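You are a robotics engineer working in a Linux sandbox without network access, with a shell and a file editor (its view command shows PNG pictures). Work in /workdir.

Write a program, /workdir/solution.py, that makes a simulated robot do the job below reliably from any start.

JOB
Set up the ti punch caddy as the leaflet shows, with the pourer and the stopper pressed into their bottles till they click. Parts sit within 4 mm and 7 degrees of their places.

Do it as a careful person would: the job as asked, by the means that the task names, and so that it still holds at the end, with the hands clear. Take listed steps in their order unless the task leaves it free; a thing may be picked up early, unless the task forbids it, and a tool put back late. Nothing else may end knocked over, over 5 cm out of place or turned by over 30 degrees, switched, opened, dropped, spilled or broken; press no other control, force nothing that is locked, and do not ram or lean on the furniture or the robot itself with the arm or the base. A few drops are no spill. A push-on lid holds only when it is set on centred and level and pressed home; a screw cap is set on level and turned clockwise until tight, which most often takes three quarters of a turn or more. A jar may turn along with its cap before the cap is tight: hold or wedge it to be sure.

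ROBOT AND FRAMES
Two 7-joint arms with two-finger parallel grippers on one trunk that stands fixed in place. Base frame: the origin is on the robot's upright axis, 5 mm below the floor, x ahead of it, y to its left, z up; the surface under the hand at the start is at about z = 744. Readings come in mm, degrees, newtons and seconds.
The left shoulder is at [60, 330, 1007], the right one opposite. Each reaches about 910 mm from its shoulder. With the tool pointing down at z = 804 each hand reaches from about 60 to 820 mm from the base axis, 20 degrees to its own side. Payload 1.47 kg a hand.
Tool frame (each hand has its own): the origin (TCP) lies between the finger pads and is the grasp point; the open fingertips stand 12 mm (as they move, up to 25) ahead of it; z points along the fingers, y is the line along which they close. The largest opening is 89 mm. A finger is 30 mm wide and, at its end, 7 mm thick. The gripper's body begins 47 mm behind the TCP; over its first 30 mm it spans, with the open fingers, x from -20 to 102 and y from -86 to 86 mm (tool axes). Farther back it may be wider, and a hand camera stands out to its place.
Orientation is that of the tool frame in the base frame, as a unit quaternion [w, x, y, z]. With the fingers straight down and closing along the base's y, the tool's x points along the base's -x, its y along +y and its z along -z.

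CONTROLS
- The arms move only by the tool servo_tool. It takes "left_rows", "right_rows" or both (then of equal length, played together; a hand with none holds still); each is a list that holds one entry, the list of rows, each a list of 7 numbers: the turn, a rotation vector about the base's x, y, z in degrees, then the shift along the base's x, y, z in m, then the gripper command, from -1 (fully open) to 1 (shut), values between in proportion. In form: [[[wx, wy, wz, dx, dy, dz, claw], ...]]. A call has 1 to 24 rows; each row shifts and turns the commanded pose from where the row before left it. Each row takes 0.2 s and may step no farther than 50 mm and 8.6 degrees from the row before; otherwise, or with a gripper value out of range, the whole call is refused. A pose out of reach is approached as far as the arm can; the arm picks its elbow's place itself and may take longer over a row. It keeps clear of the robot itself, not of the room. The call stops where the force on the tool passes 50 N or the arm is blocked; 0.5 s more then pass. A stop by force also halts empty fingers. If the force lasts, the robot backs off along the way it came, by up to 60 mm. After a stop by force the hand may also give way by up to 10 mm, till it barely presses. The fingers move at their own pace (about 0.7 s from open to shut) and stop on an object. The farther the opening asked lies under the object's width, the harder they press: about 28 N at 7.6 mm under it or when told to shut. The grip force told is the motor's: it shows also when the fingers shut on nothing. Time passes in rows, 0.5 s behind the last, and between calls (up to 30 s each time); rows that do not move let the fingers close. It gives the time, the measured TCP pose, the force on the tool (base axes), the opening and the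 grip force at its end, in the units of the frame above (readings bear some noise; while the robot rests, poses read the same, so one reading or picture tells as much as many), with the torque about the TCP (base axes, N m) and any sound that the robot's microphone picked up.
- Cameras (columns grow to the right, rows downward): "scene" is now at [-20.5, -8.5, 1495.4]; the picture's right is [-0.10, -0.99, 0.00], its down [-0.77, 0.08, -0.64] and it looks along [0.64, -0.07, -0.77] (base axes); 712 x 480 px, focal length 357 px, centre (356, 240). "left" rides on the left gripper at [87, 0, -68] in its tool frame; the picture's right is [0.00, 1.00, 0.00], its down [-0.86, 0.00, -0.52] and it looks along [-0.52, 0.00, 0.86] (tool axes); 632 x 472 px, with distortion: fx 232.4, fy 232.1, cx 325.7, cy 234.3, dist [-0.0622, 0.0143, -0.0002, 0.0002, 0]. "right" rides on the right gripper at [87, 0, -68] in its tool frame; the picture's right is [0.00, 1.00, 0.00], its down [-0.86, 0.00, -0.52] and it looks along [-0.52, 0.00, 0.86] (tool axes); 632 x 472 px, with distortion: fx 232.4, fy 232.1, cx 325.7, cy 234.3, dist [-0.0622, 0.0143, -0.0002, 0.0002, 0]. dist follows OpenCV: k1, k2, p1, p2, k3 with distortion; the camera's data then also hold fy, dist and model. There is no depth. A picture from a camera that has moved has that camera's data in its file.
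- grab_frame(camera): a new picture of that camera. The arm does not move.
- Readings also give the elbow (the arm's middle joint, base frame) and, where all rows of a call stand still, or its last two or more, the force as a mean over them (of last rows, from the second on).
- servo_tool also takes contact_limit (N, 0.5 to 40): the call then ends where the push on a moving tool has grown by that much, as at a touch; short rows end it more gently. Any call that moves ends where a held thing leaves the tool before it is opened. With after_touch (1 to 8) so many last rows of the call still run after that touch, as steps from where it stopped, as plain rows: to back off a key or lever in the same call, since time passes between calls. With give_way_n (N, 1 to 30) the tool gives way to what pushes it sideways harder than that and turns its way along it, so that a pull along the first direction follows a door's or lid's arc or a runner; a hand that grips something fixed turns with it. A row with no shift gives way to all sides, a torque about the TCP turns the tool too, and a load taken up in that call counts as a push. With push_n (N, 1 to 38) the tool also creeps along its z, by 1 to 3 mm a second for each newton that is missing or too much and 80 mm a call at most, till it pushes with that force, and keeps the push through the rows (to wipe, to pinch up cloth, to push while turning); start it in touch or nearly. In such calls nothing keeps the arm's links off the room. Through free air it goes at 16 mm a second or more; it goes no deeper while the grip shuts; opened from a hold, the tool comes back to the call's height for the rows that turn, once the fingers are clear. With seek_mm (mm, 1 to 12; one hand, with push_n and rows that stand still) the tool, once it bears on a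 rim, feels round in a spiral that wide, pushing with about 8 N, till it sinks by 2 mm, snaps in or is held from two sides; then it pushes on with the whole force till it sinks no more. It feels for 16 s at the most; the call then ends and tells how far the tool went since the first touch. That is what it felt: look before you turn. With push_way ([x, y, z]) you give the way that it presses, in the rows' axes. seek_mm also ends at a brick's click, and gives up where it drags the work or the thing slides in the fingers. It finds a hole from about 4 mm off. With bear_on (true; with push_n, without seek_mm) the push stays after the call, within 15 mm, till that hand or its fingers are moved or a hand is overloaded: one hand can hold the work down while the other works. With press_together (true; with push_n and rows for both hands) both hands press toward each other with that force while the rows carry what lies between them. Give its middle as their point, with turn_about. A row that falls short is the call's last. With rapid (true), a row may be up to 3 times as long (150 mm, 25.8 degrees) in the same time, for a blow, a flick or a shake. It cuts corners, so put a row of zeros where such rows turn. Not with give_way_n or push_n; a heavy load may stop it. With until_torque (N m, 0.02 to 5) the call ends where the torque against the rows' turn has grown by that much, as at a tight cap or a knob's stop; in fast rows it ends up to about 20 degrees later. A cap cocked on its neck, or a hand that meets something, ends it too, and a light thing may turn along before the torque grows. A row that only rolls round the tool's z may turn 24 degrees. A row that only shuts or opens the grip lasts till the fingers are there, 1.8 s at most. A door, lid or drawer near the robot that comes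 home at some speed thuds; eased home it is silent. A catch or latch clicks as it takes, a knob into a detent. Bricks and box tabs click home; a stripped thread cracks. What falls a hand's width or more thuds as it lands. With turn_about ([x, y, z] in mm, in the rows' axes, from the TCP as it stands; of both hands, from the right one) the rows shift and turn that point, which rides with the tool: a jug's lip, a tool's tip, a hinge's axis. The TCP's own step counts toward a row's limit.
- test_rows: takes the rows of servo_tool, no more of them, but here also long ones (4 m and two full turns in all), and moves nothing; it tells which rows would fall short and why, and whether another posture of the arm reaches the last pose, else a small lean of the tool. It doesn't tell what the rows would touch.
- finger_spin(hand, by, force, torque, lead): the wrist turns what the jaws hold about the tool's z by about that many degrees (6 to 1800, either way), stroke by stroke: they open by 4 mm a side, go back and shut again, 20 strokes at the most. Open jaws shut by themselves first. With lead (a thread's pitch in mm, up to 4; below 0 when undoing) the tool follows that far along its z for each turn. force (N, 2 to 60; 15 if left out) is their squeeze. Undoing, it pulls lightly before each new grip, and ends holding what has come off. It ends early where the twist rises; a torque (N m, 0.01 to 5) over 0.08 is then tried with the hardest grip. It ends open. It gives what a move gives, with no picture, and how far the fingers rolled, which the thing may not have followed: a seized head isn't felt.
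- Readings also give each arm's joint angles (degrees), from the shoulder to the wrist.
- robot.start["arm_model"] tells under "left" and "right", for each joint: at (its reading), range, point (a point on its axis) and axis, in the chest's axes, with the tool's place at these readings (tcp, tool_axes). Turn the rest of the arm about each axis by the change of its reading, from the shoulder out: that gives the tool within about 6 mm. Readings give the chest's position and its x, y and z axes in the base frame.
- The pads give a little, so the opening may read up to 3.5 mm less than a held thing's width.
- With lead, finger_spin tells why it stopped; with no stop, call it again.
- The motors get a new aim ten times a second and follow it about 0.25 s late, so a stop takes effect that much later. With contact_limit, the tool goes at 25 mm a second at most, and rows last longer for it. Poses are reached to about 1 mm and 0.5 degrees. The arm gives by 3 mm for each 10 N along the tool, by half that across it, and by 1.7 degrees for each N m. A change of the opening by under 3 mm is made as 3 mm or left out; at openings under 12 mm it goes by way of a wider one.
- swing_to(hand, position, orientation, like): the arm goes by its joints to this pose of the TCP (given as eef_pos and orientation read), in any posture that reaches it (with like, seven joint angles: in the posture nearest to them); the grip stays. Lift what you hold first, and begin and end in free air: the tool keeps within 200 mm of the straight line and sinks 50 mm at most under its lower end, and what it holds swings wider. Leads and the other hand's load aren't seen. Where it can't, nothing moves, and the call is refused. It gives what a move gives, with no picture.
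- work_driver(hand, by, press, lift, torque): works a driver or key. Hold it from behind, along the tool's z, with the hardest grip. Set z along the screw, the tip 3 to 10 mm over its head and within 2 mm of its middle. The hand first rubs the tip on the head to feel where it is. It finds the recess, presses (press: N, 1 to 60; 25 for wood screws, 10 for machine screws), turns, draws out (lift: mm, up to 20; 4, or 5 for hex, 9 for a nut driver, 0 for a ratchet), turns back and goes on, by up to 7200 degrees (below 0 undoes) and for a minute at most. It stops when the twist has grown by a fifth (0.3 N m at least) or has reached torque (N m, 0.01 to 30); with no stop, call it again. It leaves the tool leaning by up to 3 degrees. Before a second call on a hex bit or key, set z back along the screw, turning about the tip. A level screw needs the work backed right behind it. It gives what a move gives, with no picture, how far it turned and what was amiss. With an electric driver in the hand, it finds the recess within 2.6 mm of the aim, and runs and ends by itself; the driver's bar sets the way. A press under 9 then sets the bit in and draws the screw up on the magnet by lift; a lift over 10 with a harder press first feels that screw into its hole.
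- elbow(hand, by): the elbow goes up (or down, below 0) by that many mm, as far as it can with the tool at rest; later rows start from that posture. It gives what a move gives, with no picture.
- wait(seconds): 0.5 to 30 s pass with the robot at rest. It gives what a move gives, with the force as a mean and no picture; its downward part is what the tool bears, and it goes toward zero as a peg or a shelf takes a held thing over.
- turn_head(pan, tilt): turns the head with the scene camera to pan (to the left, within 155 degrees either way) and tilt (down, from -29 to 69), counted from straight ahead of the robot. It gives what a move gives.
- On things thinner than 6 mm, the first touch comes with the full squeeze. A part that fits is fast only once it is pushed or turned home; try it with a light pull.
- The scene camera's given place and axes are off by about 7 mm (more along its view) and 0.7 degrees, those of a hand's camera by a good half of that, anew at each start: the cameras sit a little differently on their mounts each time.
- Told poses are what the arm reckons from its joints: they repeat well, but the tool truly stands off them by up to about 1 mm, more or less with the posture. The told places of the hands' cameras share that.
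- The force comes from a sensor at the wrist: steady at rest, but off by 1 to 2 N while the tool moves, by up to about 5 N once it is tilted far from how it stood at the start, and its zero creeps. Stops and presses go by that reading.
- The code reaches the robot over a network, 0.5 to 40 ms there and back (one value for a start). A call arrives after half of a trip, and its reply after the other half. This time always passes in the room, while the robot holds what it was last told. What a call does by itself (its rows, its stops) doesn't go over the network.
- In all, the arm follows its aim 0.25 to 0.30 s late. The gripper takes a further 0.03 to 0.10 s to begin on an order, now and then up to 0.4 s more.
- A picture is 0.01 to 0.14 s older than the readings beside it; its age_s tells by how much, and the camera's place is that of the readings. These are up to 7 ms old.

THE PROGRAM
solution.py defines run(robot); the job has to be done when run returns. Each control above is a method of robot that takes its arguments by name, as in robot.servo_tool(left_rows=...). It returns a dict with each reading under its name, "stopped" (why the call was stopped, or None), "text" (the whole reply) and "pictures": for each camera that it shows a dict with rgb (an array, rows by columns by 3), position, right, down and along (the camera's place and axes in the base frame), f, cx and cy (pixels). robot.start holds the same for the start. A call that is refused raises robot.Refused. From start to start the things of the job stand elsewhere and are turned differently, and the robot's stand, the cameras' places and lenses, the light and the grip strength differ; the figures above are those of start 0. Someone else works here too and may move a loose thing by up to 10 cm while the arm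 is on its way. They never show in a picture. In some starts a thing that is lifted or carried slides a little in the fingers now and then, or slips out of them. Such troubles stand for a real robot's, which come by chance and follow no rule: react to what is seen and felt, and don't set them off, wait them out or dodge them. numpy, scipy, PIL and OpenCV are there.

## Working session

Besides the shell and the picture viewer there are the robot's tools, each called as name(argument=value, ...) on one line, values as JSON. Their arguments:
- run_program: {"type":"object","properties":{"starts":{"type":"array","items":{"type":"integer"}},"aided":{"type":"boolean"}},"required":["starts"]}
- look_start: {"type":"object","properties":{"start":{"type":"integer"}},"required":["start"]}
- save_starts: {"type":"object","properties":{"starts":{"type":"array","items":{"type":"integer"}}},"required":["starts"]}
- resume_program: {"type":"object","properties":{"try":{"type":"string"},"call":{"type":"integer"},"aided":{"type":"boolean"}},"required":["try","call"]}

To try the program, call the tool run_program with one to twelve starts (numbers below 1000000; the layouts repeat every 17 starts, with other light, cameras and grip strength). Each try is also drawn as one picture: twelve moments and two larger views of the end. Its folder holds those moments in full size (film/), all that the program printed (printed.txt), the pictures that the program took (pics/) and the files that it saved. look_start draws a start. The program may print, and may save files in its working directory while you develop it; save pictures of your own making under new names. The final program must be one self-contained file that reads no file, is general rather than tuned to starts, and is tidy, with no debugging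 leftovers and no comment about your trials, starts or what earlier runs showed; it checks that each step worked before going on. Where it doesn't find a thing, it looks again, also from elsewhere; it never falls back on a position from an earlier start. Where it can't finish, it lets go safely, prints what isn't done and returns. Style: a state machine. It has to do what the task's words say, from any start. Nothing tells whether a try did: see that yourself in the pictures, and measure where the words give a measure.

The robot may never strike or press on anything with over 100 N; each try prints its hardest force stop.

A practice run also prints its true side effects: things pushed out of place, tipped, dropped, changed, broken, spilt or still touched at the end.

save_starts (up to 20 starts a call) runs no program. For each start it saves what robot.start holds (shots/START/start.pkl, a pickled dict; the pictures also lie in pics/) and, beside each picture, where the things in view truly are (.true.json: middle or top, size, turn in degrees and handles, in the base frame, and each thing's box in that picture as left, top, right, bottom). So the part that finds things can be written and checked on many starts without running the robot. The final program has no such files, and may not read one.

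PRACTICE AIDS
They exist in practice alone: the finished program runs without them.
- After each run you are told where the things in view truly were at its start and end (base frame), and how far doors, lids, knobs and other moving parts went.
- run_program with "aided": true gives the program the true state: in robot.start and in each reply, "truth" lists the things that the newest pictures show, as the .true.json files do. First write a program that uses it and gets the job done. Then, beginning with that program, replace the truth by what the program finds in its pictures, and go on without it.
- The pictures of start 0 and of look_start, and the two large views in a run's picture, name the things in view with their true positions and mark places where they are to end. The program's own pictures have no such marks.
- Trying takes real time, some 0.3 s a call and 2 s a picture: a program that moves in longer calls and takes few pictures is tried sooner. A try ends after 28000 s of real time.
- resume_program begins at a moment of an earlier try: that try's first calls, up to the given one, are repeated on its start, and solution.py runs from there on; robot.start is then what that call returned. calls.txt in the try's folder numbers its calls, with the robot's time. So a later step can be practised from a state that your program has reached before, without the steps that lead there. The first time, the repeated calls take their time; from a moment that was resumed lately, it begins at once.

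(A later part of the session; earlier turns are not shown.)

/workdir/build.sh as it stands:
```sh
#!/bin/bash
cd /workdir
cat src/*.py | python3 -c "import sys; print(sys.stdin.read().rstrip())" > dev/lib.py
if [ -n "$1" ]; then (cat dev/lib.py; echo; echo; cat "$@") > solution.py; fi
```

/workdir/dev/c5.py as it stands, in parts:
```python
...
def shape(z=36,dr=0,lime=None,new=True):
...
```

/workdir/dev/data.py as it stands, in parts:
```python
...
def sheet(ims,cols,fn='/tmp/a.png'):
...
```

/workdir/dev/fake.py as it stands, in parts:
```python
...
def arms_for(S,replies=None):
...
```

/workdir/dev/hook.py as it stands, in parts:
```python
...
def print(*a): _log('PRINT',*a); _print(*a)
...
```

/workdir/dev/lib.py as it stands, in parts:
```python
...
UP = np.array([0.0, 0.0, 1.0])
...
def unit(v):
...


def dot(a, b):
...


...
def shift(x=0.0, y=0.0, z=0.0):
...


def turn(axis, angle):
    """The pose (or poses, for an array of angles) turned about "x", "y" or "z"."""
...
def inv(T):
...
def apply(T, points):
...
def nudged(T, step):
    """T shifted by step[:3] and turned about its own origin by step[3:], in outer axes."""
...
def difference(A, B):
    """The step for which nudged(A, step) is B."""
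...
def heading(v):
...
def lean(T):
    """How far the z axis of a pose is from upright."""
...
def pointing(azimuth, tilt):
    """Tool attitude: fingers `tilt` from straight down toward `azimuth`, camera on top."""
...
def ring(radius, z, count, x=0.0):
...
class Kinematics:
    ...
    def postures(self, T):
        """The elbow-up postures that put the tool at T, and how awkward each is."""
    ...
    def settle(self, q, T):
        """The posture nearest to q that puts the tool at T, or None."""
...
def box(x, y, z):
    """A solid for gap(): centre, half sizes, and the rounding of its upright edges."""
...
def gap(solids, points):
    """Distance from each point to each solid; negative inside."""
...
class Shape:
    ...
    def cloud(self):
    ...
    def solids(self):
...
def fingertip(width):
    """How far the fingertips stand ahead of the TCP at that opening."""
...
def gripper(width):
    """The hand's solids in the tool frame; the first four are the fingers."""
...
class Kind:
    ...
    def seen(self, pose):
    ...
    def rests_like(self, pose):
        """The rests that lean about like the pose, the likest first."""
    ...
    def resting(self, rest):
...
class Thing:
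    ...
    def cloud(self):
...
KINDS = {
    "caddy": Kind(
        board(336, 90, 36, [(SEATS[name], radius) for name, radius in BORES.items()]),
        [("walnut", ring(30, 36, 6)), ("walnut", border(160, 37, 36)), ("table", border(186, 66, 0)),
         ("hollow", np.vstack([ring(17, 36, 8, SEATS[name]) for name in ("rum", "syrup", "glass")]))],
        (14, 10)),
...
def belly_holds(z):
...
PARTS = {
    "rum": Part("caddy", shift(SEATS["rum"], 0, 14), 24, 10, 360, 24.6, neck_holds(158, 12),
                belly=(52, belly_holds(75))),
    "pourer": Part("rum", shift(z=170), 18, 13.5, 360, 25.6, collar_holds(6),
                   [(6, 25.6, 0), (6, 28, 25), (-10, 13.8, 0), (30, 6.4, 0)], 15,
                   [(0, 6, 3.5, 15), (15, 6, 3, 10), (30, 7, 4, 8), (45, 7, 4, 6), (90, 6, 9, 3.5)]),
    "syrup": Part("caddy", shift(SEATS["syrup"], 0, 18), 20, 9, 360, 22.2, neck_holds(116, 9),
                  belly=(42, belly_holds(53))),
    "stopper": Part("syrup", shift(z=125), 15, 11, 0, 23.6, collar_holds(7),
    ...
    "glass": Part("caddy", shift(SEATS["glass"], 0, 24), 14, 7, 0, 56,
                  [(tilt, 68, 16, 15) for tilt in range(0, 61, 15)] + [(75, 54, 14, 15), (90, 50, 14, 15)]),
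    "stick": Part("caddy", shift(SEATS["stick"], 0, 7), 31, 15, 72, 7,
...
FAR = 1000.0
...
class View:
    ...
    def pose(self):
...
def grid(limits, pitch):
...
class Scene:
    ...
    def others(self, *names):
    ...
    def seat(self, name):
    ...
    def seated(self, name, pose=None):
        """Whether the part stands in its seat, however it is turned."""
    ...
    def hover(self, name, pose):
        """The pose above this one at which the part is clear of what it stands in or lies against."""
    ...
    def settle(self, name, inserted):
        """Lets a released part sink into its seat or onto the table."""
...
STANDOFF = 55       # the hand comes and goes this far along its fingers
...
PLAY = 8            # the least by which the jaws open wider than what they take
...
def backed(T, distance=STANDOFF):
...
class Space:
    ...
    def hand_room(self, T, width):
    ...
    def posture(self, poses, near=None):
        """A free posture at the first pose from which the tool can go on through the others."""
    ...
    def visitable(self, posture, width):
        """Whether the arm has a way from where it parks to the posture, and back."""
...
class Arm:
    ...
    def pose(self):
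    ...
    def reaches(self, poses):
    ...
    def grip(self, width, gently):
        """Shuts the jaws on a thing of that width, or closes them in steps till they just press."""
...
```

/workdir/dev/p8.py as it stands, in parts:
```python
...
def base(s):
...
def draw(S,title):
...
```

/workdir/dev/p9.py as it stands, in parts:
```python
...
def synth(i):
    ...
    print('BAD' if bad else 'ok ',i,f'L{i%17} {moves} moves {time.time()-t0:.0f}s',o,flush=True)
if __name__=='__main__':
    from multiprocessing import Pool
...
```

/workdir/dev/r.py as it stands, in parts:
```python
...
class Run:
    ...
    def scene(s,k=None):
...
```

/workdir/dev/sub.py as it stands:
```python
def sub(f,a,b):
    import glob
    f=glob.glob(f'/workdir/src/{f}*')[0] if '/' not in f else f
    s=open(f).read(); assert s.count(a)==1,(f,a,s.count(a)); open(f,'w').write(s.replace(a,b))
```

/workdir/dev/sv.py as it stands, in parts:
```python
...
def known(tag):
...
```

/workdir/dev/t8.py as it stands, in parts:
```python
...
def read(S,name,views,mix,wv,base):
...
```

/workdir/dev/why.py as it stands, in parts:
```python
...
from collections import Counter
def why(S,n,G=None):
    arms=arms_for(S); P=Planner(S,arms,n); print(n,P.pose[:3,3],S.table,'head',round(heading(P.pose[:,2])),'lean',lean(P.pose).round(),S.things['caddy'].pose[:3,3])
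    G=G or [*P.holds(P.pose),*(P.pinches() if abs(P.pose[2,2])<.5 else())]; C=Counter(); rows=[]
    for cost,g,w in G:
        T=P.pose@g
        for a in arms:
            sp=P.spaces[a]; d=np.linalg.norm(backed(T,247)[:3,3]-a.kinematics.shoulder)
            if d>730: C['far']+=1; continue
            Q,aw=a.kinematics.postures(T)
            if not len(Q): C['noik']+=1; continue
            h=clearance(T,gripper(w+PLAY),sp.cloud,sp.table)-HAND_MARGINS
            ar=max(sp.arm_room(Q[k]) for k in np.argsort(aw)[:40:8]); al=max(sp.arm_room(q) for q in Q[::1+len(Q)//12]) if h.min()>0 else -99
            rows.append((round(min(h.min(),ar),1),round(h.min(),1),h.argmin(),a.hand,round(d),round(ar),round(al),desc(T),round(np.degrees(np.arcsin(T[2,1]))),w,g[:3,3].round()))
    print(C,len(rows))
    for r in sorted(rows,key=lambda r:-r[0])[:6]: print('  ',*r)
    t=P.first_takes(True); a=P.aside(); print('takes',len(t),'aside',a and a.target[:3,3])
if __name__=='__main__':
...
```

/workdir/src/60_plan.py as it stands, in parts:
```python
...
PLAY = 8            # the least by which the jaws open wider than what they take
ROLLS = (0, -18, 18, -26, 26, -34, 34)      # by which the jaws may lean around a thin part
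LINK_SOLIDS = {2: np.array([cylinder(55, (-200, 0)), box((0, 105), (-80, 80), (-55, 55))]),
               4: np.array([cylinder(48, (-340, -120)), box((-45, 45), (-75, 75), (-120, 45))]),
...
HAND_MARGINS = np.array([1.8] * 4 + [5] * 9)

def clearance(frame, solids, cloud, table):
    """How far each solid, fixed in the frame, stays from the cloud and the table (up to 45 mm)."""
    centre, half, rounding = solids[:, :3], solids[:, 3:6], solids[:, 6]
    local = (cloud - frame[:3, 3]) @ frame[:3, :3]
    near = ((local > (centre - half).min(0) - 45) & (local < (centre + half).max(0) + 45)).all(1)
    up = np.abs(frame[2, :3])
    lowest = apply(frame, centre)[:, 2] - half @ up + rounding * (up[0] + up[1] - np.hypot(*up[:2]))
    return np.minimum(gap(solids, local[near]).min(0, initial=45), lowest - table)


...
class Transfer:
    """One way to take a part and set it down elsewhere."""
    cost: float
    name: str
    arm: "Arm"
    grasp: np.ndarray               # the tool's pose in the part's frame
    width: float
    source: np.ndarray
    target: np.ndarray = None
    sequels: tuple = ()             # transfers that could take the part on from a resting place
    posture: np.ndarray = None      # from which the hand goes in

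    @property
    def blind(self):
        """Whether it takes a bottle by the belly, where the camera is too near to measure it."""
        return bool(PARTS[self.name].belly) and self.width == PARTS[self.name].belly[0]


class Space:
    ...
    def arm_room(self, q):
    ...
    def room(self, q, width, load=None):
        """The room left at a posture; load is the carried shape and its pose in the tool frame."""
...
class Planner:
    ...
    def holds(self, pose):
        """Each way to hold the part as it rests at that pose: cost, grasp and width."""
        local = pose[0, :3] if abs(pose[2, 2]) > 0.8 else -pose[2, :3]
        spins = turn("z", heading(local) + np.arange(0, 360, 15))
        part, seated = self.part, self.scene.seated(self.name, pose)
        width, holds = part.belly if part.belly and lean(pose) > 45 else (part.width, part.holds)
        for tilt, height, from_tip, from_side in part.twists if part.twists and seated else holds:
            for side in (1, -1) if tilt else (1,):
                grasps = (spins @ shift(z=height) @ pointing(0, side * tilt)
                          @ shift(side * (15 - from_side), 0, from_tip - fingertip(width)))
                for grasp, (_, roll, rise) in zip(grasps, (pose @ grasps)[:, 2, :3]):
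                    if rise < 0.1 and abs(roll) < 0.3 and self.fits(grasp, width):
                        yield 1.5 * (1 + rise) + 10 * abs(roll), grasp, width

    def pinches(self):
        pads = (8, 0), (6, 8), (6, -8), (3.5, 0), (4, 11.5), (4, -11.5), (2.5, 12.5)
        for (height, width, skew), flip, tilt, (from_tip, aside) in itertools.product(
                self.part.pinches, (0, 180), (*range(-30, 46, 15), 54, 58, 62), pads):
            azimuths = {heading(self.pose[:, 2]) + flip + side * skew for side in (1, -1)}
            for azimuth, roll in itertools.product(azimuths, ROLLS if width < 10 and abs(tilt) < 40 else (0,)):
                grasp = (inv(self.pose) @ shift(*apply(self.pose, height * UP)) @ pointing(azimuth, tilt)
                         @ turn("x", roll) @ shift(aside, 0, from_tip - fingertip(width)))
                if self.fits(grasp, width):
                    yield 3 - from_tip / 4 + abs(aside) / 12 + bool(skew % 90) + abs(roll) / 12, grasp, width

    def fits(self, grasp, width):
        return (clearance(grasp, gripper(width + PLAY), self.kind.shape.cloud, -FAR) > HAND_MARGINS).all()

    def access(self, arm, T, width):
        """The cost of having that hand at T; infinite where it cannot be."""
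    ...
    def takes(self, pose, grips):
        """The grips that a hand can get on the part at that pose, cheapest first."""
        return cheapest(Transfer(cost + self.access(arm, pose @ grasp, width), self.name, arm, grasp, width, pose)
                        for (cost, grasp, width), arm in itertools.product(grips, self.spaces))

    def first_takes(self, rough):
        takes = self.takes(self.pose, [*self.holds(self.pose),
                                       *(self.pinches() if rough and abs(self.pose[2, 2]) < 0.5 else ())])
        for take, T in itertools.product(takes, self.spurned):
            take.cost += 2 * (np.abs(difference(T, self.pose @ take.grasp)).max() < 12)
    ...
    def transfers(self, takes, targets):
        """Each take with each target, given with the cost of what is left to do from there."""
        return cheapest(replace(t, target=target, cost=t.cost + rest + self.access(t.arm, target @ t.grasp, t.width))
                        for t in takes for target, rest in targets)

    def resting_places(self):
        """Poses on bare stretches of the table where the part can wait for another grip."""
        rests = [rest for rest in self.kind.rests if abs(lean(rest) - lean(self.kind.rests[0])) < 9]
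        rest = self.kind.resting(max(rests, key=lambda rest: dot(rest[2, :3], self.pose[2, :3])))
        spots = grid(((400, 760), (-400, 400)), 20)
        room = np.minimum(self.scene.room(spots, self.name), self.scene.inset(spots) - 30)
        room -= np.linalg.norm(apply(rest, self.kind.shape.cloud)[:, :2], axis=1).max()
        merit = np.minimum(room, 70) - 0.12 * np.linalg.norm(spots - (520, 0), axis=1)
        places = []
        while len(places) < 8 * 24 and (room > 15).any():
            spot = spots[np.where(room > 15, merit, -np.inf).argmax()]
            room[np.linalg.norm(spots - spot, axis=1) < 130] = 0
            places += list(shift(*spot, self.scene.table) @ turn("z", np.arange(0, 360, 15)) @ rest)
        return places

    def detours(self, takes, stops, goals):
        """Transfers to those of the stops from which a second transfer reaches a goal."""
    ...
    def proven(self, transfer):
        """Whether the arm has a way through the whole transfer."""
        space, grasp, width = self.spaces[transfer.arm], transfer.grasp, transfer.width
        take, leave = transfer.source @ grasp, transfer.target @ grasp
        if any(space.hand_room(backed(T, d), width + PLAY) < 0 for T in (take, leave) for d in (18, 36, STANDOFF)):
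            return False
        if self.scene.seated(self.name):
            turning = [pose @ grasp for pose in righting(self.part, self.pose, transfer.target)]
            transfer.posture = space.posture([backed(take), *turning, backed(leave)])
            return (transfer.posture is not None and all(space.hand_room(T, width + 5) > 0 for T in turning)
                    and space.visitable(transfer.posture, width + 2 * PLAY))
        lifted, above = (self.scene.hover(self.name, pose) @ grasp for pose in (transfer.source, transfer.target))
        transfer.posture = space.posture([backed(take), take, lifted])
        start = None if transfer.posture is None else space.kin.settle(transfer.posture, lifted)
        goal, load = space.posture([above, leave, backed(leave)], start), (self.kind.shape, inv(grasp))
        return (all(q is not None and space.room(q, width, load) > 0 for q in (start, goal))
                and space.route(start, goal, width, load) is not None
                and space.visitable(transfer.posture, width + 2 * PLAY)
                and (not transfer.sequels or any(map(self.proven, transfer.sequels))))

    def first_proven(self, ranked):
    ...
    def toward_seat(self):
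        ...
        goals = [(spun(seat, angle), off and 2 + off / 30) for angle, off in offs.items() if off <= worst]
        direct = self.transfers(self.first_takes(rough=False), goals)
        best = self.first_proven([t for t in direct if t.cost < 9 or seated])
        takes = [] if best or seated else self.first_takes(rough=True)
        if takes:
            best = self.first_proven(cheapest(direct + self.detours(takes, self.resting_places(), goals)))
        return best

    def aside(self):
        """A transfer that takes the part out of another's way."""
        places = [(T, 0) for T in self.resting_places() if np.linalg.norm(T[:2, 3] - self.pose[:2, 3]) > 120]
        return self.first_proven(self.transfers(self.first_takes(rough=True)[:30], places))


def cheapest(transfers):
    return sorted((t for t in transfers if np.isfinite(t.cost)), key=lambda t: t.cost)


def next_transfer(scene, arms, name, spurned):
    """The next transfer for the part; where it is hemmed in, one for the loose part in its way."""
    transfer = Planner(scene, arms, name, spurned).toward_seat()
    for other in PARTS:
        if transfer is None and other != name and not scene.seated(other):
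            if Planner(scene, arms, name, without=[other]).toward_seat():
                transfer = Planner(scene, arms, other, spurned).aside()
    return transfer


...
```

View /tmp/a.png

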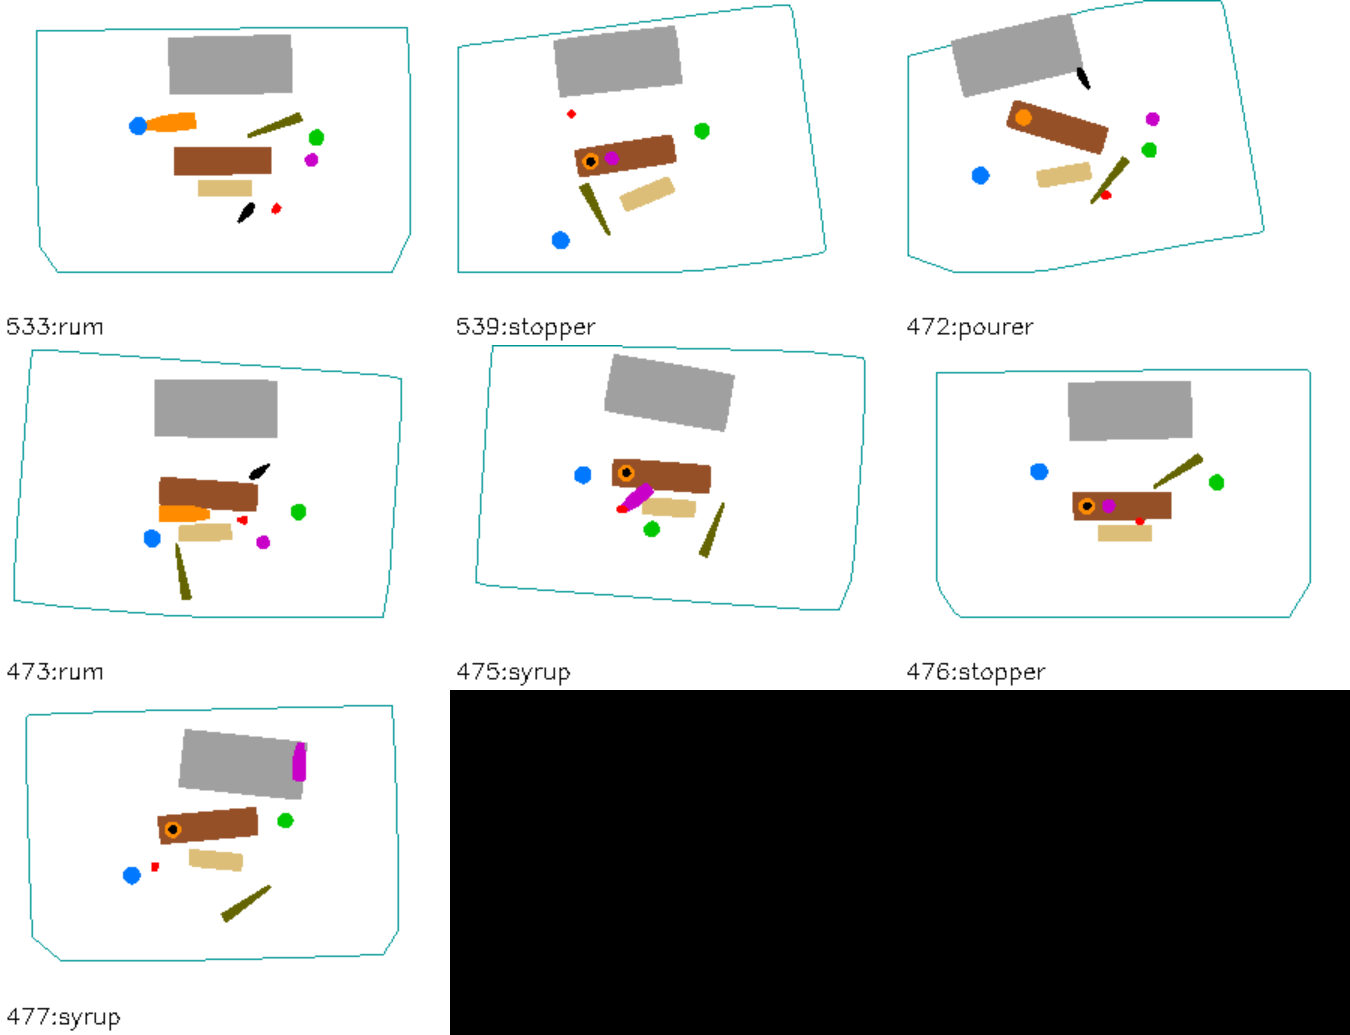

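```bash
cd /workdir/dev && cat > fall.py <<'E'
# synthetic benchmark: a part lies somewhere near its way; can the planner bring it home?
from p9 import *
ORDER=list(PARTS)
def fallen(i):
    rg=np.random.default_rng(10000+i); n=['rum','pourer','syrup','stopper','glass','stick','lime'][i%7]
    S=base((i//7)%17) if rg.random()<.6 else synth(i//7)
    for o in ORDER[:ORDER.index(n)]: S.things[o].pose=S.seat(o)
    a,b=S.things[n].cloud.mean(0)[:2],S.seat(n)[:2,3]; K=KINDS[n]
    rest=K.rests[-1] if K.fallen else K.rests[rg.integers(len(K.rests))] if n!='stopper' else K.rests[int(rg.random()<.3)]
    R=K.resting(rest); R=shift(*-apply(R,K.shape.cloud).mean(0)[:2],S.table)@R
    tree=cKDTree(np.vstack([t.cloud for t in S.others(n)])); L=S.things['leaflet'].pose
    def free(P):
        c=apply(P,K.shape.cloud); l=np.abs(apply(inv(L),c)); d=tree.query(c)[0].min()
        for bn in('caddy','block'):
            B=S.things[bn]; m=B.kind.shape.cloud.max(0); d=min(d,gap(box((-m[0],m[0]),(-m[1],m[1]),(0,m[2]))[None],apply(inv(B.pose),c)).min())
        return d>(.3) and not((l[:,0]<211)&(l[:,1]<98)).any() and all(gap(t.kind.shape.solids,apply(inv(t.pose),c)).min()>.3 for k,t in S.things.items() if k in PARTS and k!=n)
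    for k in range(9999):
        p=a+(b-a)*rg.random()**1.5+rg.normal(size=2)*(35+k/3); P=shift(*p)@turn('z',rg.uniform(0,360))@R
        if free(P): break
    way=P[:3,1]*(1,1,0)*rg.choice((-1,1)) if K.fallen else ring(1,0,36)[rg.integers(36)]
    for k in range(int(abs(rg.normal())*(10 if n in('stick','lime') else 60))):
        nxt=[shift(*unit(way))@P]+([shift(*unit(way)*.6)@nudged(P@shift(z=h),(0,0,0,0,0,s))@shift(z=-h) for h in(40,) for s in(-1,1)] if K.fallen and i%2 else [])
        P=next(filter(free,nxt),P)
    S.things[n].pose=P
    return S,n
def solve(S,n):
    arms=arms_for(S); o=''
    for k in range(6):
        t=next_transfer(S,arms,n,())
        if t is None: return False,o+' NONE'
        T=t.source@t.grasp
        o+=f' {"MOVE "+t.name+" " if t.name!=n else ""}{t.arm.hand[0].upper()}{t.cost:.0f}/w{t.width}/r{np.degrees(np.arcsin(T[2,1])):.0f}>{lean(t.target):.0f}'; S.things[t.name].pose=t.target
        if S.seated(n): return True,o
    return False,o+' LOOP'
def f(i):
    t0=time.time(); S,n=fallen(i) if isinstance(i,int) else (base(i.split(':')[0]),i.split(':')[1]); c=S.things[n].cloud.mean(0)[:2].round(); l=lean(S.things[n].pose)
    ok,o=solve(S,n); print('ok ' if ok else 'BAD',i,n,c,f'lean {l:.0f} {time.time()-t0:.0f}s',o,flush=True)
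if __name__=='__main__':
    from multiprocessing import Pool
    a=[x if ':' in x else int(x) for x in sys.argv[1:]]
    Pool(2).map(f,range(-a[0],a[1]) if isinstance(a[0],int) and a[0]<=0 else a,1)
E
cd /workdir && PYTHONPATH=dev python3 - <<'E'
from sub import sub
sub('60','''ROLLS = (0, -18, 18, -26, 26, -34, 34)      # by which the jaws may lean around a thin part
''','''ROLLS = (-18, 18, -26, 26, -34, 34)         # by which the jaws may lean around a lying part, if they must
''')
sub('60','''    cost: float
    name: str
    arm: "Arm"
    grasp: np.ndarray               # the tool's pose in the part's frame
    width: float
    source: np.ndarray
    target''','''    cost: float
    name: str
    grasp: np.ndarray               # the tool's pose in the part's frame
    width: float
    roll: float = 0                 # by which the part is rolled on its way, to be laid down with level jaws
    arm: "Arm" = None
    source: np.ndarray = None
    target''')
sub('60','''        """Each way to hold the part as it rests at that pose: cost, grasp and width."""''','''        """Each way to hold the part as it rests at that pose."""''')
sub('60','''yield 1.5 * (1 + rise) + 10 * abs(roll), grasp, width''','''yield Transfer(1.5 * (1 + rise) + 10 * abs(roll), self.name, grasp, width)''')
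s=open('src/60_plan.py').read()
a=s.index('    def pinches(self):'); b=s.index('    def fits(')
s=s[:a]+'''    def pinches(self, rolls):
        """Each way to pinch a part that lies or stands on its head."""
        pads = (8, 0), (6, 8), (6, -8), (3.5, 0), (4, 11.5), (4, -11.5), (2.5, 12.5)
        on_head = lean(self.pose) > 150
        for (height, width, skew), flip, tilt, (from_tip, aside) in itertools.product(
                self.part.pinches, (0, 180), (*range(-30, 46, 15), 54, 58, 62), pads):
            for azimuth in {heading(self.pose[:, 0 if on_head else 2]) + flip + side * skew for side in (1, -1)}:
                grasp = (inv(self.pose) @ shift(*apply(self.pose, height * UP)) @ pointing(azimuth, tilt)
                         @ shift(aside, 0, from_tip - fingertip(width)))
                cost = 3 - from_tip / 4 + abs(aside) / 12 + bool(skew % 90)
                if not (on_head and skew) and self.fits(grasp, width):
                    for roll in range(0, 360, 15) if on_head else rolls:
                        yield Transfer(cost + abs(roll) / 12 * (not on_head), self.name, turn("z", roll) @ grasp, width, roll)

'''+s[b:]
open('src/60_plan.py','w').write(s)
sub('60','''        return cheapest(Transfer(cost + self.access(arm, pose @ grasp, width), self.name, arm, grasp, width, pose)
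                        for (cost, grasp, width), arm in itertools.product(grips, self.spaces))

    def first_takes(self, rough):
        takes = self.takes(self.pose, [*self.holds(self.pose),
                                       *(self.pinches() if rough and abs(self.pose[2, 2]) < 0.5 else ())])
''','''        return cheapest(replace(t, arm=arm, source=pose, cost=t.cost + self.access(arm, pose @ t.grasp, t.width))
                        for t, arm in itertools.product(grips, self.spaces))

    def first_takes(self, rolls=()):
        """The takes of the part where it is: its holds, and its pinches with these rolls."""
        takes = self.takes(self.pose, [*self.holds(self.pose),
                                       *(self.pinches(rolls) if rolls and lean(self.pose) > 30 else ())])
''')
sub('60','''        return cheapest(replace(t, target=target, cost=t.cost + rest + self.access(t.arm, target @ t.grasp, t.width))
                        for t in takes for target, rest in targets)

    def resting_places(self):
        """Poses on bare stretches of the table where the part can wait for another grip."""
        rests = [rest for rest in self.kind.rests if abs(lean(rest) - lean(self.kind.rests[0])) < 9]
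        rest = self.kind.resting(max(rests, key=lambda rest: dot(rest[2, :3], self.pose[2, :3])))
''','''        pairs = ((t, target @ turn("z", -t.roll), rest) for t in takes for target, rest in targets)
        return cheapest(replace(t, target=target, cost=t.cost + rest + self.access(t.arm, target @ t.grasp, t.width))
                        for t, target, rest in pairs)

    def rests(self):
        """How the part may be set down: the way it usually rests, or else still fallen."""
        usual = max(self.kind.rests_like(self.kind.rests[0]), key=lambda rest: dot(rest[2, :3], self.pose[2, :3]))
        return [usual] + [self.kind.rests[-1]] * (self.kind.seen(self.pose) is self.kind.fallen)

    def resting_places(self, rest):
        """Poses on bare stretches of the table where the part can wait for another grip."""
        rest = self.kind.resting(rest)
''')
sub('60','''        return (all(q is not None and space.room(q, width, load) > 0 for q in (start, goal))
''','''        return (all(q is not None and space.room(q, width) > 0 for q in (start, goal))
                and space.room(start, width, load) > -3
''')
sub('60','''        direct = self.transfers(self.first_takes(rough=False), goals)
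        best = self.first_proven([t for t in direct if t.cost < 9 or seated])
        takes = [] if best or seated else self.first_takes(rough=True)
        if takes:
            best = self.first_proven(cheapest(direct + self.detours(takes, self.resting_places(), goals)))
        return best
''','''        direct = self.transfers(self.first_takes(), goals)
        best = self.first_proven([t for t in direct if t.cost < 9 or seated])
        for rolls, rest in itertools.product(((0,), ROLLS), self.rests()):
            takes = [] if best or seated else self.first_takes(rolls)
            if takes:
                best = self.first_proven(cheapest(direct + self.detours(takes, self.resting_places(rest), goals)))
        return best
''')
sub('60','''        places = [(T, 0) for T in self.resting_places() if np.linalg.norm(T[:2, 3] - self.pose[:2, 3]) > 120]
        return self.first_proven(self.transfers(self.first_takes(rough=True)[:30], places))''','''        places = [(T, 0) for T in self.resting_places(self.rests()[0]) if np.linalg.norm((T - self.pose)[:2, 3]) > 120]
        return self.first_proven(self.transfers((self.first_takes((0,)) or self.first_takes(ROLLS))[:30], places))''')
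E
./build.sh; cd dev; export OMP_NUM_THREADS=1 OPENBLAS_NUM_THREADS=1; timeout 570 python3 fall.py 533:rum 539:stopper 473:rum 475:syrup 476:stopper 472:pourer
```

```text
ok  533:rum rum [769. 196.] lean 90 1s  L1/w52/r-0>0
BAD 473:rum rum [610. 137.] lean 90 0s  NONE
BAD 475:syrup syrup [659. 140.] lean 114 0s  NONE
BAD 539:stopper stopper [801. 358.] lean 180 34s  NONE
ok  472:pourer pourer [935. 150.] lean 90 8s  L10/w6.4/r18>90 L1/w25.6/r-0>0
BAD 476:stopper stopper [584. -52.] lean 180 53s  NONE
```

```bash
cd /workdir && PYTHONPATH=dev python3 - <<'E'
from sub import sub
sub('35','''                belly=(52, belly_holds(75))),''','''                [(height, 52, 0) for height in (70, 92, 40)], belly=(52, belly_holds(75))),''')
sub('35','''                  belly=(42, belly_holds(53))),''','''                  [(height, 42, 0) for height in (55, 25)], belly=(42, belly_holds(53))),''')
sub('35','''(75, 54, 14, 15), (90, 50, 14, 15)]),''','''(75, 54, 14, 15), (90, 50, 14, 15)],
                  [(58, 56, 0), (35, 52, 0), (12, 47, 0)]),''')
sub('dev/why.py','G=G or [*P.holds(P.pose),*(P.pinches() if abs(P.pose[2,2])<.5 else())]','G=G or [*P.holds(P.pose),*P.pinches((0,*ROLLS))]')
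sub('dev/why.py','for cost,g,w in G:','for g,w in ((t.grasp,t.width) for t in G):')
sub('dev/why.py',"    t=P.first_takes(True); a=P.aside(); print('takes',len(t),'aside',a and a.target[:3,3])",'''    for rolls in ((0,),ROLLS):
        tk=P.first_takes(rolls); print('takes',len(tk),''.join(stage(P,t) for t in tk[:30]),''.join(stage(P,t) for t in tk[30::1+len(tk)//30]))''')
sub('dev/why.py','def why(','''def stage(P,t):
    sp=P.spaces[t.arm]; take=t.source@t.grasp; w=t.width
    if any(sp.hand_room(backed(take,d),w+PLAY)<0 for d in(18,36,STANDOFF)): return 'a'
    lifted=P.scene.hover(P.name,t.source)@t.grasp; q=sp.posture([backed(take),take,lifted])
    if q is None: return 'p'
    s=sp.kin.settle(q,lifted)
    if s is None or sp.room(s,w)<=0: return 'h'
    if sp.room(s,w,(P.kind.shape,inv(t.grasp)))<=-3: return 'l'
    return '.' if sp.visitable(q,w+2*PLAY) else 'v'
def why(''')
E
./build.sh; cd dev; export OMP_NUM_THREADS=1 OPENBLAS_NUM_THREADS=1; timeout 570 python3 why.py 539:stopper 473:rum 475:syrup 476:stopper
```

```text
stopper [801.  358.2 754.1] 740.0924730495882 head 39 lean 180.0 [655.2 171.3 740.2]
Counter({'far': 7092, 'noik': 10}) 1538
   18.1 18.1 1 left 690 20 20 -22/15 0 12 [ -3.  -6. -33.]
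   18.1 18.1 1 left 723 19 22 -67/15 0 12 [  2.  -6. -33.]
   18.1 18.1 1 left 690 20 20 -22/15 0 12 [ -3.  -6. -33.]
   18.1 18.1 1 left 723 19 22 -67/15 0 12 [  2.  -6. -33.]
   17.6 17.6 1 left 650 26 33 -37/30 0 12 [  0.   0. -34.]
   17.6 17.6 1 left 677 33 33 -52/30 0 12 [  0.   0. -34.]
takes 232 .............................. ......................p..v
takes 232 .............................. ......................p..v
rum [609.4 227.1 767.4] 741.5692080701151 head -90 lean 90.0 [677.5  57.5 741.5]
Counter({'far': 1232, 'noik': 126}) 2534
   2.1 2.1 1 left 479 33 33 32/30 26 52 [-20. -10.  33.]
   2.1 2.1 1 right 633 33 33 32/30 26 52 [-20. -10.  33.]
   1.8 1.8 0 left 451 33 33 26/37 34 52 [-18. -12.  33.]
   1.8 1.8 0 right 612 33 33 26/37 34 52 [-18. -12.  33.]
   1.6 1.6 1 left 426 33 33 0/34 -34 52 [-15. -10.  40.]
   1.6 1.6 1 right 654 33 33 0/34 -34 52 [-15. -10.  40.]
takes 0  
takes 24 ........................ 
syrup [696.8  92.1 805. ] 745.5082928361137 head 128 lean 114.0 [742.4  47.  745.6]
Counter({'far': 1412, 'noik': 39}) 1607
   8.2 8.2 0 left 486 33 33 -52/62 0 42 [-24.  -0.  28.]
   8.1 8.1 1 left 576 33 33 0/23 -16 42 [-18.   6.   9.]
   8.1 8.1 1 right 681 33 33 0/23 -16 42 [-18.   6.   9.]
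   7.5 7.5 1 left 517 33 33 -19/35 -16 42 [-21.   7.  15.]
   7.5 7.5 1 right 683 33 33 -19/35 -16 42 [-21.   7.  15.]
   7.3 7.3 7 left 617 33 33 42/-16 16 42 [-23.   7.  28.]
takes 40 .............................. .....
takes 323 .............................. ...........................
stopper [584.1 -52.  791.2] 741.2250990408731 head 20 lean 180.0 [637.9   8.8 741.3]
Counter({'far': 1650, 'noik': 222}) 6768
   20.1 20.1 1 left 607 33 33 2/15 0 12 [ -3.   6. -33.]
   20.1 20.1 1 right 545 33 33 2/15 0 12 [ -3.   6. -33.]
   20.1 20.1 1 left 607 33 33 2/15 0 12 [ -3.   6. -33.]
   20.1 20.1 1 right 545 33 33 2/15 0 12 [ -3.   6. -33.]
   20.0 20.0 1 left 557 33 33 2/30 0 12 [  0.  -0. -34.]
   20.0 20.0 1 right 486 33 33 2/30 0 12 [  0.  -0. -34.]
takes 3222 .............................. ........................p.....
takes 3222 .............................. ........................p.....
```

```bash
cd /workdir && PYTHONPATH=dev python3 - <<'E'
from sub import sub
s=open('src/60_plan.py').read()
a=s.index('    def pinches(self'); b=s.index('        spots = grid(((400, 760)')
s=s[:a]+'''    def pinches(self, rolls):
        """Each way to pinch a part that lies, with these rolls, or that stands on its head."""
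        pads = (8, 0), (6, 8), (6, -8), (3.5, 0), (4, 11.5), (4, -11.5), (2.5, 12.5)
        on_head = lean(self.pose) > 150
        for (height, width, skew), flip, tilt, (from_tip, aside) in itertools.product(
                self.part.pinches * int(lean(self.pose) > 30), (0, 180), (*range(-30, 46, 15), 54, 58, 62), pads):
            for azimuth in {heading(self.pose[:, 0 if on_head else 2]) + flip + side * skew for side in (1, -1)}:
                grasp = (inv(self.pose) @ shift(*apply(self.pose, height * UP)) @ pointing(azimuth, tilt)
                         @ shift(aside, 0, from_tip - fingertip(width)))
                if not (on_head and skew) and self.fits(grasp, width):
                    for roll in range(0, 360, 15) if on_head else rolls:
                        cost = 3 - from_tip / 4 + (abs(aside) + abs(roll) * (not on_head)) / 12 + bool(skew % 90)
                        yield Transfer(cost, self.name, turn("z", roll) @ grasp, width, roll)

    def fits(self, grasp, width):
        return (clearance(grasp, gripper(width + PLAY), self.kind.shape.cloud, -FAR) > HAND_MARGINS).all()

    def access(self, arm, T, width):
        """The cost of having that hand at T; infinite where it cannot be."""
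        key = arm, width, (T[:3] * (40, 40, 40, 1) + 0.37).astype(int).tobytes()
        if key not in self.known:
            space, self.known[key] = self.spaces[arm], np.inf
            near = np.linalg.norm(backed(T, 247)[:3, 3] - arm.kinematics.shoulder) < 730
            if near and space.hand_room(T, width + PLAY) > 0:
                cramped = max(8 - space.hand_room(shift(z=8) @ T, width + 2 * PLAY), 0) / 4
                Q, awkward = arm.kinematics.postures(T)
                free = (awkward[k] for k in np.argsort(awkward)[:40:8] if space.arm_room(Q[k]) > 0)
                self.known[key] = next(free, np.inf) + cramped
        return self.known[key]

    def takes(self, pose, grips):
        """The grips that a hand can get on the part at that pose, cheapest first."""
        return cheapest(replace(t, arm=arm, source=pose, cost=t.cost + self.access(arm, pose @ t.grasp, t.width))
                        for t, arm in itertools.product(grips, self.spaces))

    def first_takes(self, grips):
        takes = self.takes(self.pose, grips)
        for take, T in itertools.product(takes, self.spurned):
            take.cost += 2 * (np.abs(difference(T, self.pose @ take.grasp)).max() < 12)
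        return cheapest(takes)

    def transfers(self, takes, targets):
        """Each take with each target, given with the cost of what is left to do from there."""
        pairs = ((t, target @ turn("z", -t.roll), rest) for t in takes for target, rest in targets)
        return cheapest(replace(t, target=target, cost=t.cost + rest + self.access(t.arm, target @ t.grasp, t.width))
                        for t, target, rest in pairs)

    def layings(self):
        """Ways to move the part on the table, the surest first: takes, and the places that suit them.

        It is set down the way it usually rests. Failing that, a fallen part stays fallen, and one
        that stands on its head is let go aslant, so that it topples onto its side.
        """
        usual = max(self.kind.rests_like(self.kind.rests[0]), key=lambda rest: dot(rest[2, :3], self.pose[2, :3]))
        rests = [usual] + [self.kind.rests[-1]] * (self.kind.seen(self.pose) is self.kind.fallen)
        rests += [turn("y", 25) @ usual] * int(lean(self.pose) > 150)
        for rolls, rest in itertools.product(((0,), ROLLS), map(self.kind.resting, rests)):
            takes = self.first_takes(
                t for t in (*self.holds(self.pose), *self.pinches(rolls))
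                if (lowest(rest @ turn("z", -t.roll) @ t.grasp, gripper(t.width + PLAY)) > HAND_MARGINS).all())
            if takes:
                yield takes, self.resting_places(rest)

    def resting_places(self, rest):
        """Poses on bare stretches of the table where the part can wait for another grip."""
'''+s[b:]
a=s.index('        direct = self.transfers(self.first_takes('); b=s.index('def cheapest(')
s=s[:a]+'''        direct = self.transfers(self.first_takes(self.holds(self.pose)), goals)
        best = self.first_proven([t for t in direct if t.cost < 9 or seated])
        if best or seated:
            return best
        return first(self.first_proven(cheapest(direct + self.detours(takes, places, goals)))
                     for takes, places in self.layings()) or self.first_proven(direct)

    def aside(self):
        """A transfer that takes the part out of another's way."""
        for takes, places in self.layings():
            far = [(T, 0) for T in places if np.linalg.norm((T - self.pose)[:2, 3]) > 120]
            if transfer := self.first_proven(self.transfers(takes[:30], far)):
                return transfer
        return None


def first(results):
    return next(filter(None, results), None)


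'''+s[b:]
open('src/60_plan.py','w').write(s)
sub('60','''def clearance(frame, solids, cloud, table):
    """How far each solid, fixed in the frame, stays from the cloud and the table (up to 45 mm)."""
    centre, half, rounding = solids[:, :3], solids[:, 3:6], solids[:, 6]
    local = (cloud - frame[:3, 3]) @ frame[:3, :3]
    near = ((local > (centre - half).min(0) - 45) & (local < (centre + half).max(0) + 45)).all(1)
    up = np.abs(frame[2, :3])
    lowest = apply(frame, centre)[:, 2] - half @ up + rounding * (up[0] + up[1] - np.hypot(*up[:2]))
    return np.minimum(gap(solids, local[near]).min(0, initial=45), lowest - table)
''','''def lowest(frame, solids):
    """How far down each solid, fixed in the frame, reaches."""
    up = np.abs(frame[2, :3])
    return apply(frame, solids[:, :3])[:, 2] - solids[:, 3:6] @ up + solids[:, 6] * (up[0] + up[1] - np.hypot(*up[:2]))


def clearance(frame, solids, cloud, table):
    """How far each solid stays from the cloud and the table (up to 45 mm)."""
    centre, half = solids[:, :3], solids[:, 3:6]
    local = (cloud - frame[:3, 3]) @ frame[:3, :3]
    near = ((local > (centre - half).min(0) - 45) & (local < (centre + half).max(0) + 45)).all(1)
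    return np.minimum(gap(solids, local[near]).min(0, initial=45), lowest(frame, solids) - table)
''')
sub('60','''    for other in PARTS:
        if transfer is None and other != name and not scene.seated(other):
''','''    for other in PARTS:
        apart = np.linalg.norm(scene.things[other].cloud.mean(0) - scene.things[name].cloud.mean(0))
        if transfer is None and 0 < apart < 300 and not scene.seated(other):
''')
sub('dev/why.py','tk=P.first_takes(rolls);','tk=P.first_takes([*P.holds(P.pose),*P.pinches(rolls)]);')
E
grep -n "first" src/60_plan.py | head -30; ./build.sh; cd dev; export OMP_NUM_THREADS=1 OPENBLAS_NUM_THREADS=1; timeout 570 python3 fall.py 533:rum 539:stopper 473:rum 475:syrup 476:stopper 472:pourer
```

```text
96:        """A free posture at the first pose from which the tool can go on through the others."""
248:        """The grips that a hand can get on the part at that pose, cheapest first."""
252:    def first_takes(self, grips):
265:        """Ways to move the part on the table, the surest first: takes, and the places that suit them.
274:            takes = self.first_takes(
300:                firsts = self.transfers(takes[:60], [(sequels[0].source, rest)])[:3]
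301:                found = cheapest(found + [replace(first, sequels=sequels[:20:5]) for first in firsts])
325:    def first_proven(self, ranked):
334:        direct = self.transfers(self.first_takes(self.holds(self.pose)), goals)
335:        best = self.first_proven([t for t in direct if t.cost < 9 or seated])
338:        return first(self.first_proven(cheapest(direct + self.detours(takes, places, goals)))
339:                     for takes, places in self.layings()) or self.first_proven(direct)
345:            if transfer := self.first_proven(self.transfers(takes[:30], far)):
350:def first(results):
ok  533:rum rum [769. 196.] lean 90 1s  L1/w52/r-0>0
ok  539:stopper stopper [801. 358.] lean 180 9s  L7/w12/r0>90 L0/w23.6/r0>0
ok  473:rum rum [610. 137.] lean 90 9s  R8/w52/r26>90 L1/w52/r0>0
ok  476:stopper stopper [584. -52.] lean 180 8s  R7/w12/r0>90 R0/w23.6/r0>0
ok  475:syrup syrup [659. 140.] lean 114 11s  L7/w42/r0>0 L0/w22.2/r0>0
ok  472:pourer pourer [935. 150.] lean 90 8s  L10/w6.4/r18>90 L1/w25.6/r-0>0
```

```bash
cd /workdir/dev; export OMP_NUM_THREADS=1 OPENBLAS_NUM_THREADS=1; (python3 fall.py 0 420 > /tmp/fall1.txt 2>&1 &); sleep 560; wc -l /tmp/fall1.txt; grep -v ^ok /tmp/fall1.txt
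```

```text
220 /tmp/fall1.txt
BAD 16 syrup [855. -38.] lean 90 2s  NONE
BAD 35 rum [821. 119.] lean 90 3s  NONE
BAD 69 lime [ 836. -141.] lean 0 0s  NONE
BAD 128 syrup [896. 136.] lean 90 1s  NONE
BAD 169 pourer [608. -71.] lean 90 7s  NONE
BAD 175 rum [782.  32.] lean 90 34s  NONE
BAD 190 pourer [600.  41.] lean 90 7s  NONE
```

```bash
cd /workdir/dev; export OMP_NUM_THREADS=1 OPENBLAS_NUM_THREADS=1; sleep 420; wc -l /tmp/fall1.txt; grep -v ^ok /tmp/fall1.txt; python3 - <<'E'
s=open('why.py').read()
s=s[:s.index("if __name__")]+'''if __name__=='__main__':
    from fall import fallen
    ims=[]
    for a in sys.argv[1:]:
        S,n=(base(a.split(':')[0]),a.split(':')[1]) if ':' in a else fallen(int(a)); print('==',a); why(S,n); ims.append(cv2.resize(draw(S,a+n),None,fx=1.3,fy=1.3))
    sheet(ims,4)
'''
open('why.py','w').write(s.replace('[:6]: print','[:2]: print'))
E
```

```text
420 /tmp/fall1.txt
BAD 16 syrup [855. -38.] lean 90 2s  NONE
BAD 35 rum [821. 119.] lean 90 3s  NONE
BAD 69 lime [ 836. -141.] lean 0 0s  NONE
BAD 128 syrup [896. 136.] lean 90 1s  NONE
BAD 169 pourer [608. -71.] lean 90 7s  NONE
BAD 175 rum [782.  32.] lean 90 34s  NONE
BAD 190 pourer [600.  41.] lean 90 7s  NONE
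BAD 247 syrup [956.  86.] lean 90 1s  NONE
BAD 234 stopper [904. -87.] lean 180 68s  NONE
BAD 310 syrup [799. 107.] lean 90 3s  NONE
BAD 325 stopper [692. 307.] lean 180 4s  NONE
BAD 366 syrup [1023.  137.] lean 90 1s  NONE
BAD 392 rum [843. 169.] lean 90 3s  NONE
```

```bash
cd /workdir/dev; export OMP_NUM_THREADS=1 OPENBLAS_NUM_THREADS=1; timeout 570 python3 why.py 16 35 69 128 169 175 190 234 310 325 392 | cut -c1-130
```

```text
== 16
syrup [ 865.4 -104.1  751. ] 730.0619369600419 head 99 lean 90.0 [755.  234.2 730.1]
Counter({'far': 2794, 'noik': 175}) 89
   -0.1 -0.1 0 right 701 33 -99 9/34 34 42 [-17.  12.  68.]
   -0.1 -0.1 1 right 696 33 -99 9/34 -34 42 [-17.  12.  43.]
takes 0  
takes 0  
== 35
rum [812.8  29.5 771.4] 745.4889970013407 head 85 lean 90.0 [742.4  48.4 745.5]
Counter({'far': 3061, 'noik': 170}) 661
   -3.2 -3.2 3 left 691 33 -99 -5/26 -26 52 [-18.   9.  28.]
   -3.2 -3.2 3 left 676 33 -99 -37/30 -26 52 [-20.  10.  33.]
takes 0  
takes 0  
== 69
lime [ 836.  -141.1  743.1] 743.1056426572956 head 0 lean 0.0 [761.  -73.3 743.1]
Counter({'far': 376, 'noik': 12}) 44
   -0.5 -0.5 4 right 678 33 -99 -0/30 0 51 [ 0.  1. 29.]
   -1.1 -1.1 5 right 692 26 -99 -15/30 0 51 [ 1.  1. 29.]
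takes 0  
takes 0  
== 128
syrup [865.2  77.4 760.7] 739.8062933477364 head 62 lean 90.0 [747.4 391.5 739.8]
Counter({'far': 2866, 'noik': 126}) 66
   -0.1 -0.1 0 left 706 12 -99 -28/34 34 42 [-17.  12.  38.]
   -0.2 -0.1 1 left 708 0 -99 -28/34 -34 42 [-17.  12.  42.]
takes 0  
takes 0  
== 169
pourer [599.  -71.4 743.9] 731.2505810635382 head 5 lean 90.0 [725.7  58.8 731.3]
Counter({'far': 1716, 'noik': 100}) 3796
   -1.6 -1.6 0 left 596 33 -99 21/62 -26 13.8 [ 12.  19. -22.]
   -1.6 -1.6 0 right 379 5 -99 21/62 -26 13.8 [ 12.  19. -22.]
takes 0  
takes 0  
== 175
rum [693.5  46.2 769.4] 743.5509906381596 head -9 lean 90.0 [ 741.9 -158.4  743.6]
Counter({'far': 2435, 'noik': 59}) 1398
   2.4 2.4 0 left 724 33 33 -99/34 34 52 [-16.  11.  52.]
   2.4 2.4 1 left 699 33 33 -99/34 -34 52 [-16.  11.  27.]
takes 0  
takes 73 .............................. ..........p....
== 190
pourer [591.3  39.8 757.7] 744.9424165741509 head 7 lean 90.0 [722.4 -46.4 744.9]
Counter({'far': 1528, 'noik': 93}) 3893
   -1.5 -1.5 1 left 470 33 -99 -30/39 26 6.4 [ 13. -21.  30.]
   -1.5 -1.5 1 right 630 33 -99 -30/39 26 6.4 [ 13. -21.  30.]
takes 0  
takes 0  
== 234
stopper [903.8 -87.  754.7] 740.7094636423768 head -54 lean 180.0 [650.6 314.6 740.7]
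Counter({'far': 8196, 'noik': 234}) 210
   17.4 17.4 0 right 680 17 18 36/58 0 12 [  0. -12. -31.]
   17.4 17.4 0 right 680 17 18 36/58 0 12 [ -0. -12. -31.]
takes 42 ....pp......................pp ......
takes 42 ....pp......................pp ......
== 310
syrup [799.   40.6 765.8] 744.9424165741509 head 90 lean 90.0 [722.4  46.4 744.9]
Counter({'far': 2332, 'noik': 101}) 625
   -4.5 -4.5 3 left 712 22 -99 -0/18 -18 42 [-20.   6.  13.]
   -5.4 -5.4 5 left 690 33 -99 31/-30 -26 42 [-19.  10.  61.]
takes 0  
takes 0  
== 325
stopper [692.2 307.5 755.8] 741.8427538146021 head -65 lean 180.0 [655.4 172.8 741.8]
Counter({'far': 4990, 'noik': 354}) 3296
   -2.8 -2.8 2 left 680 10 -99 -125/-15 0 12 [  9.  15. -27.]
   -2.8 -2.8 2 left 680 10 -99 -125/-15 0 12 [  9.  15. -27.]
takes 0  
takes 0  
== 392
rum [830.1  79.7 771.4] 745.4889970013407 head 82 lean 90.0 [742.4  48.4 745.5]
Counter({'far': 3290, 'noik': 134}) 468
   -4.4 -4.4 2 left 721 33 -99 -49/-23 18 52 [-15.   5. 109.]
   -4.7 -4.7 2 left 721 33 -99 -49/-23 18 52 [-13.   4. 104.]
takes 0  
takes 0  
```

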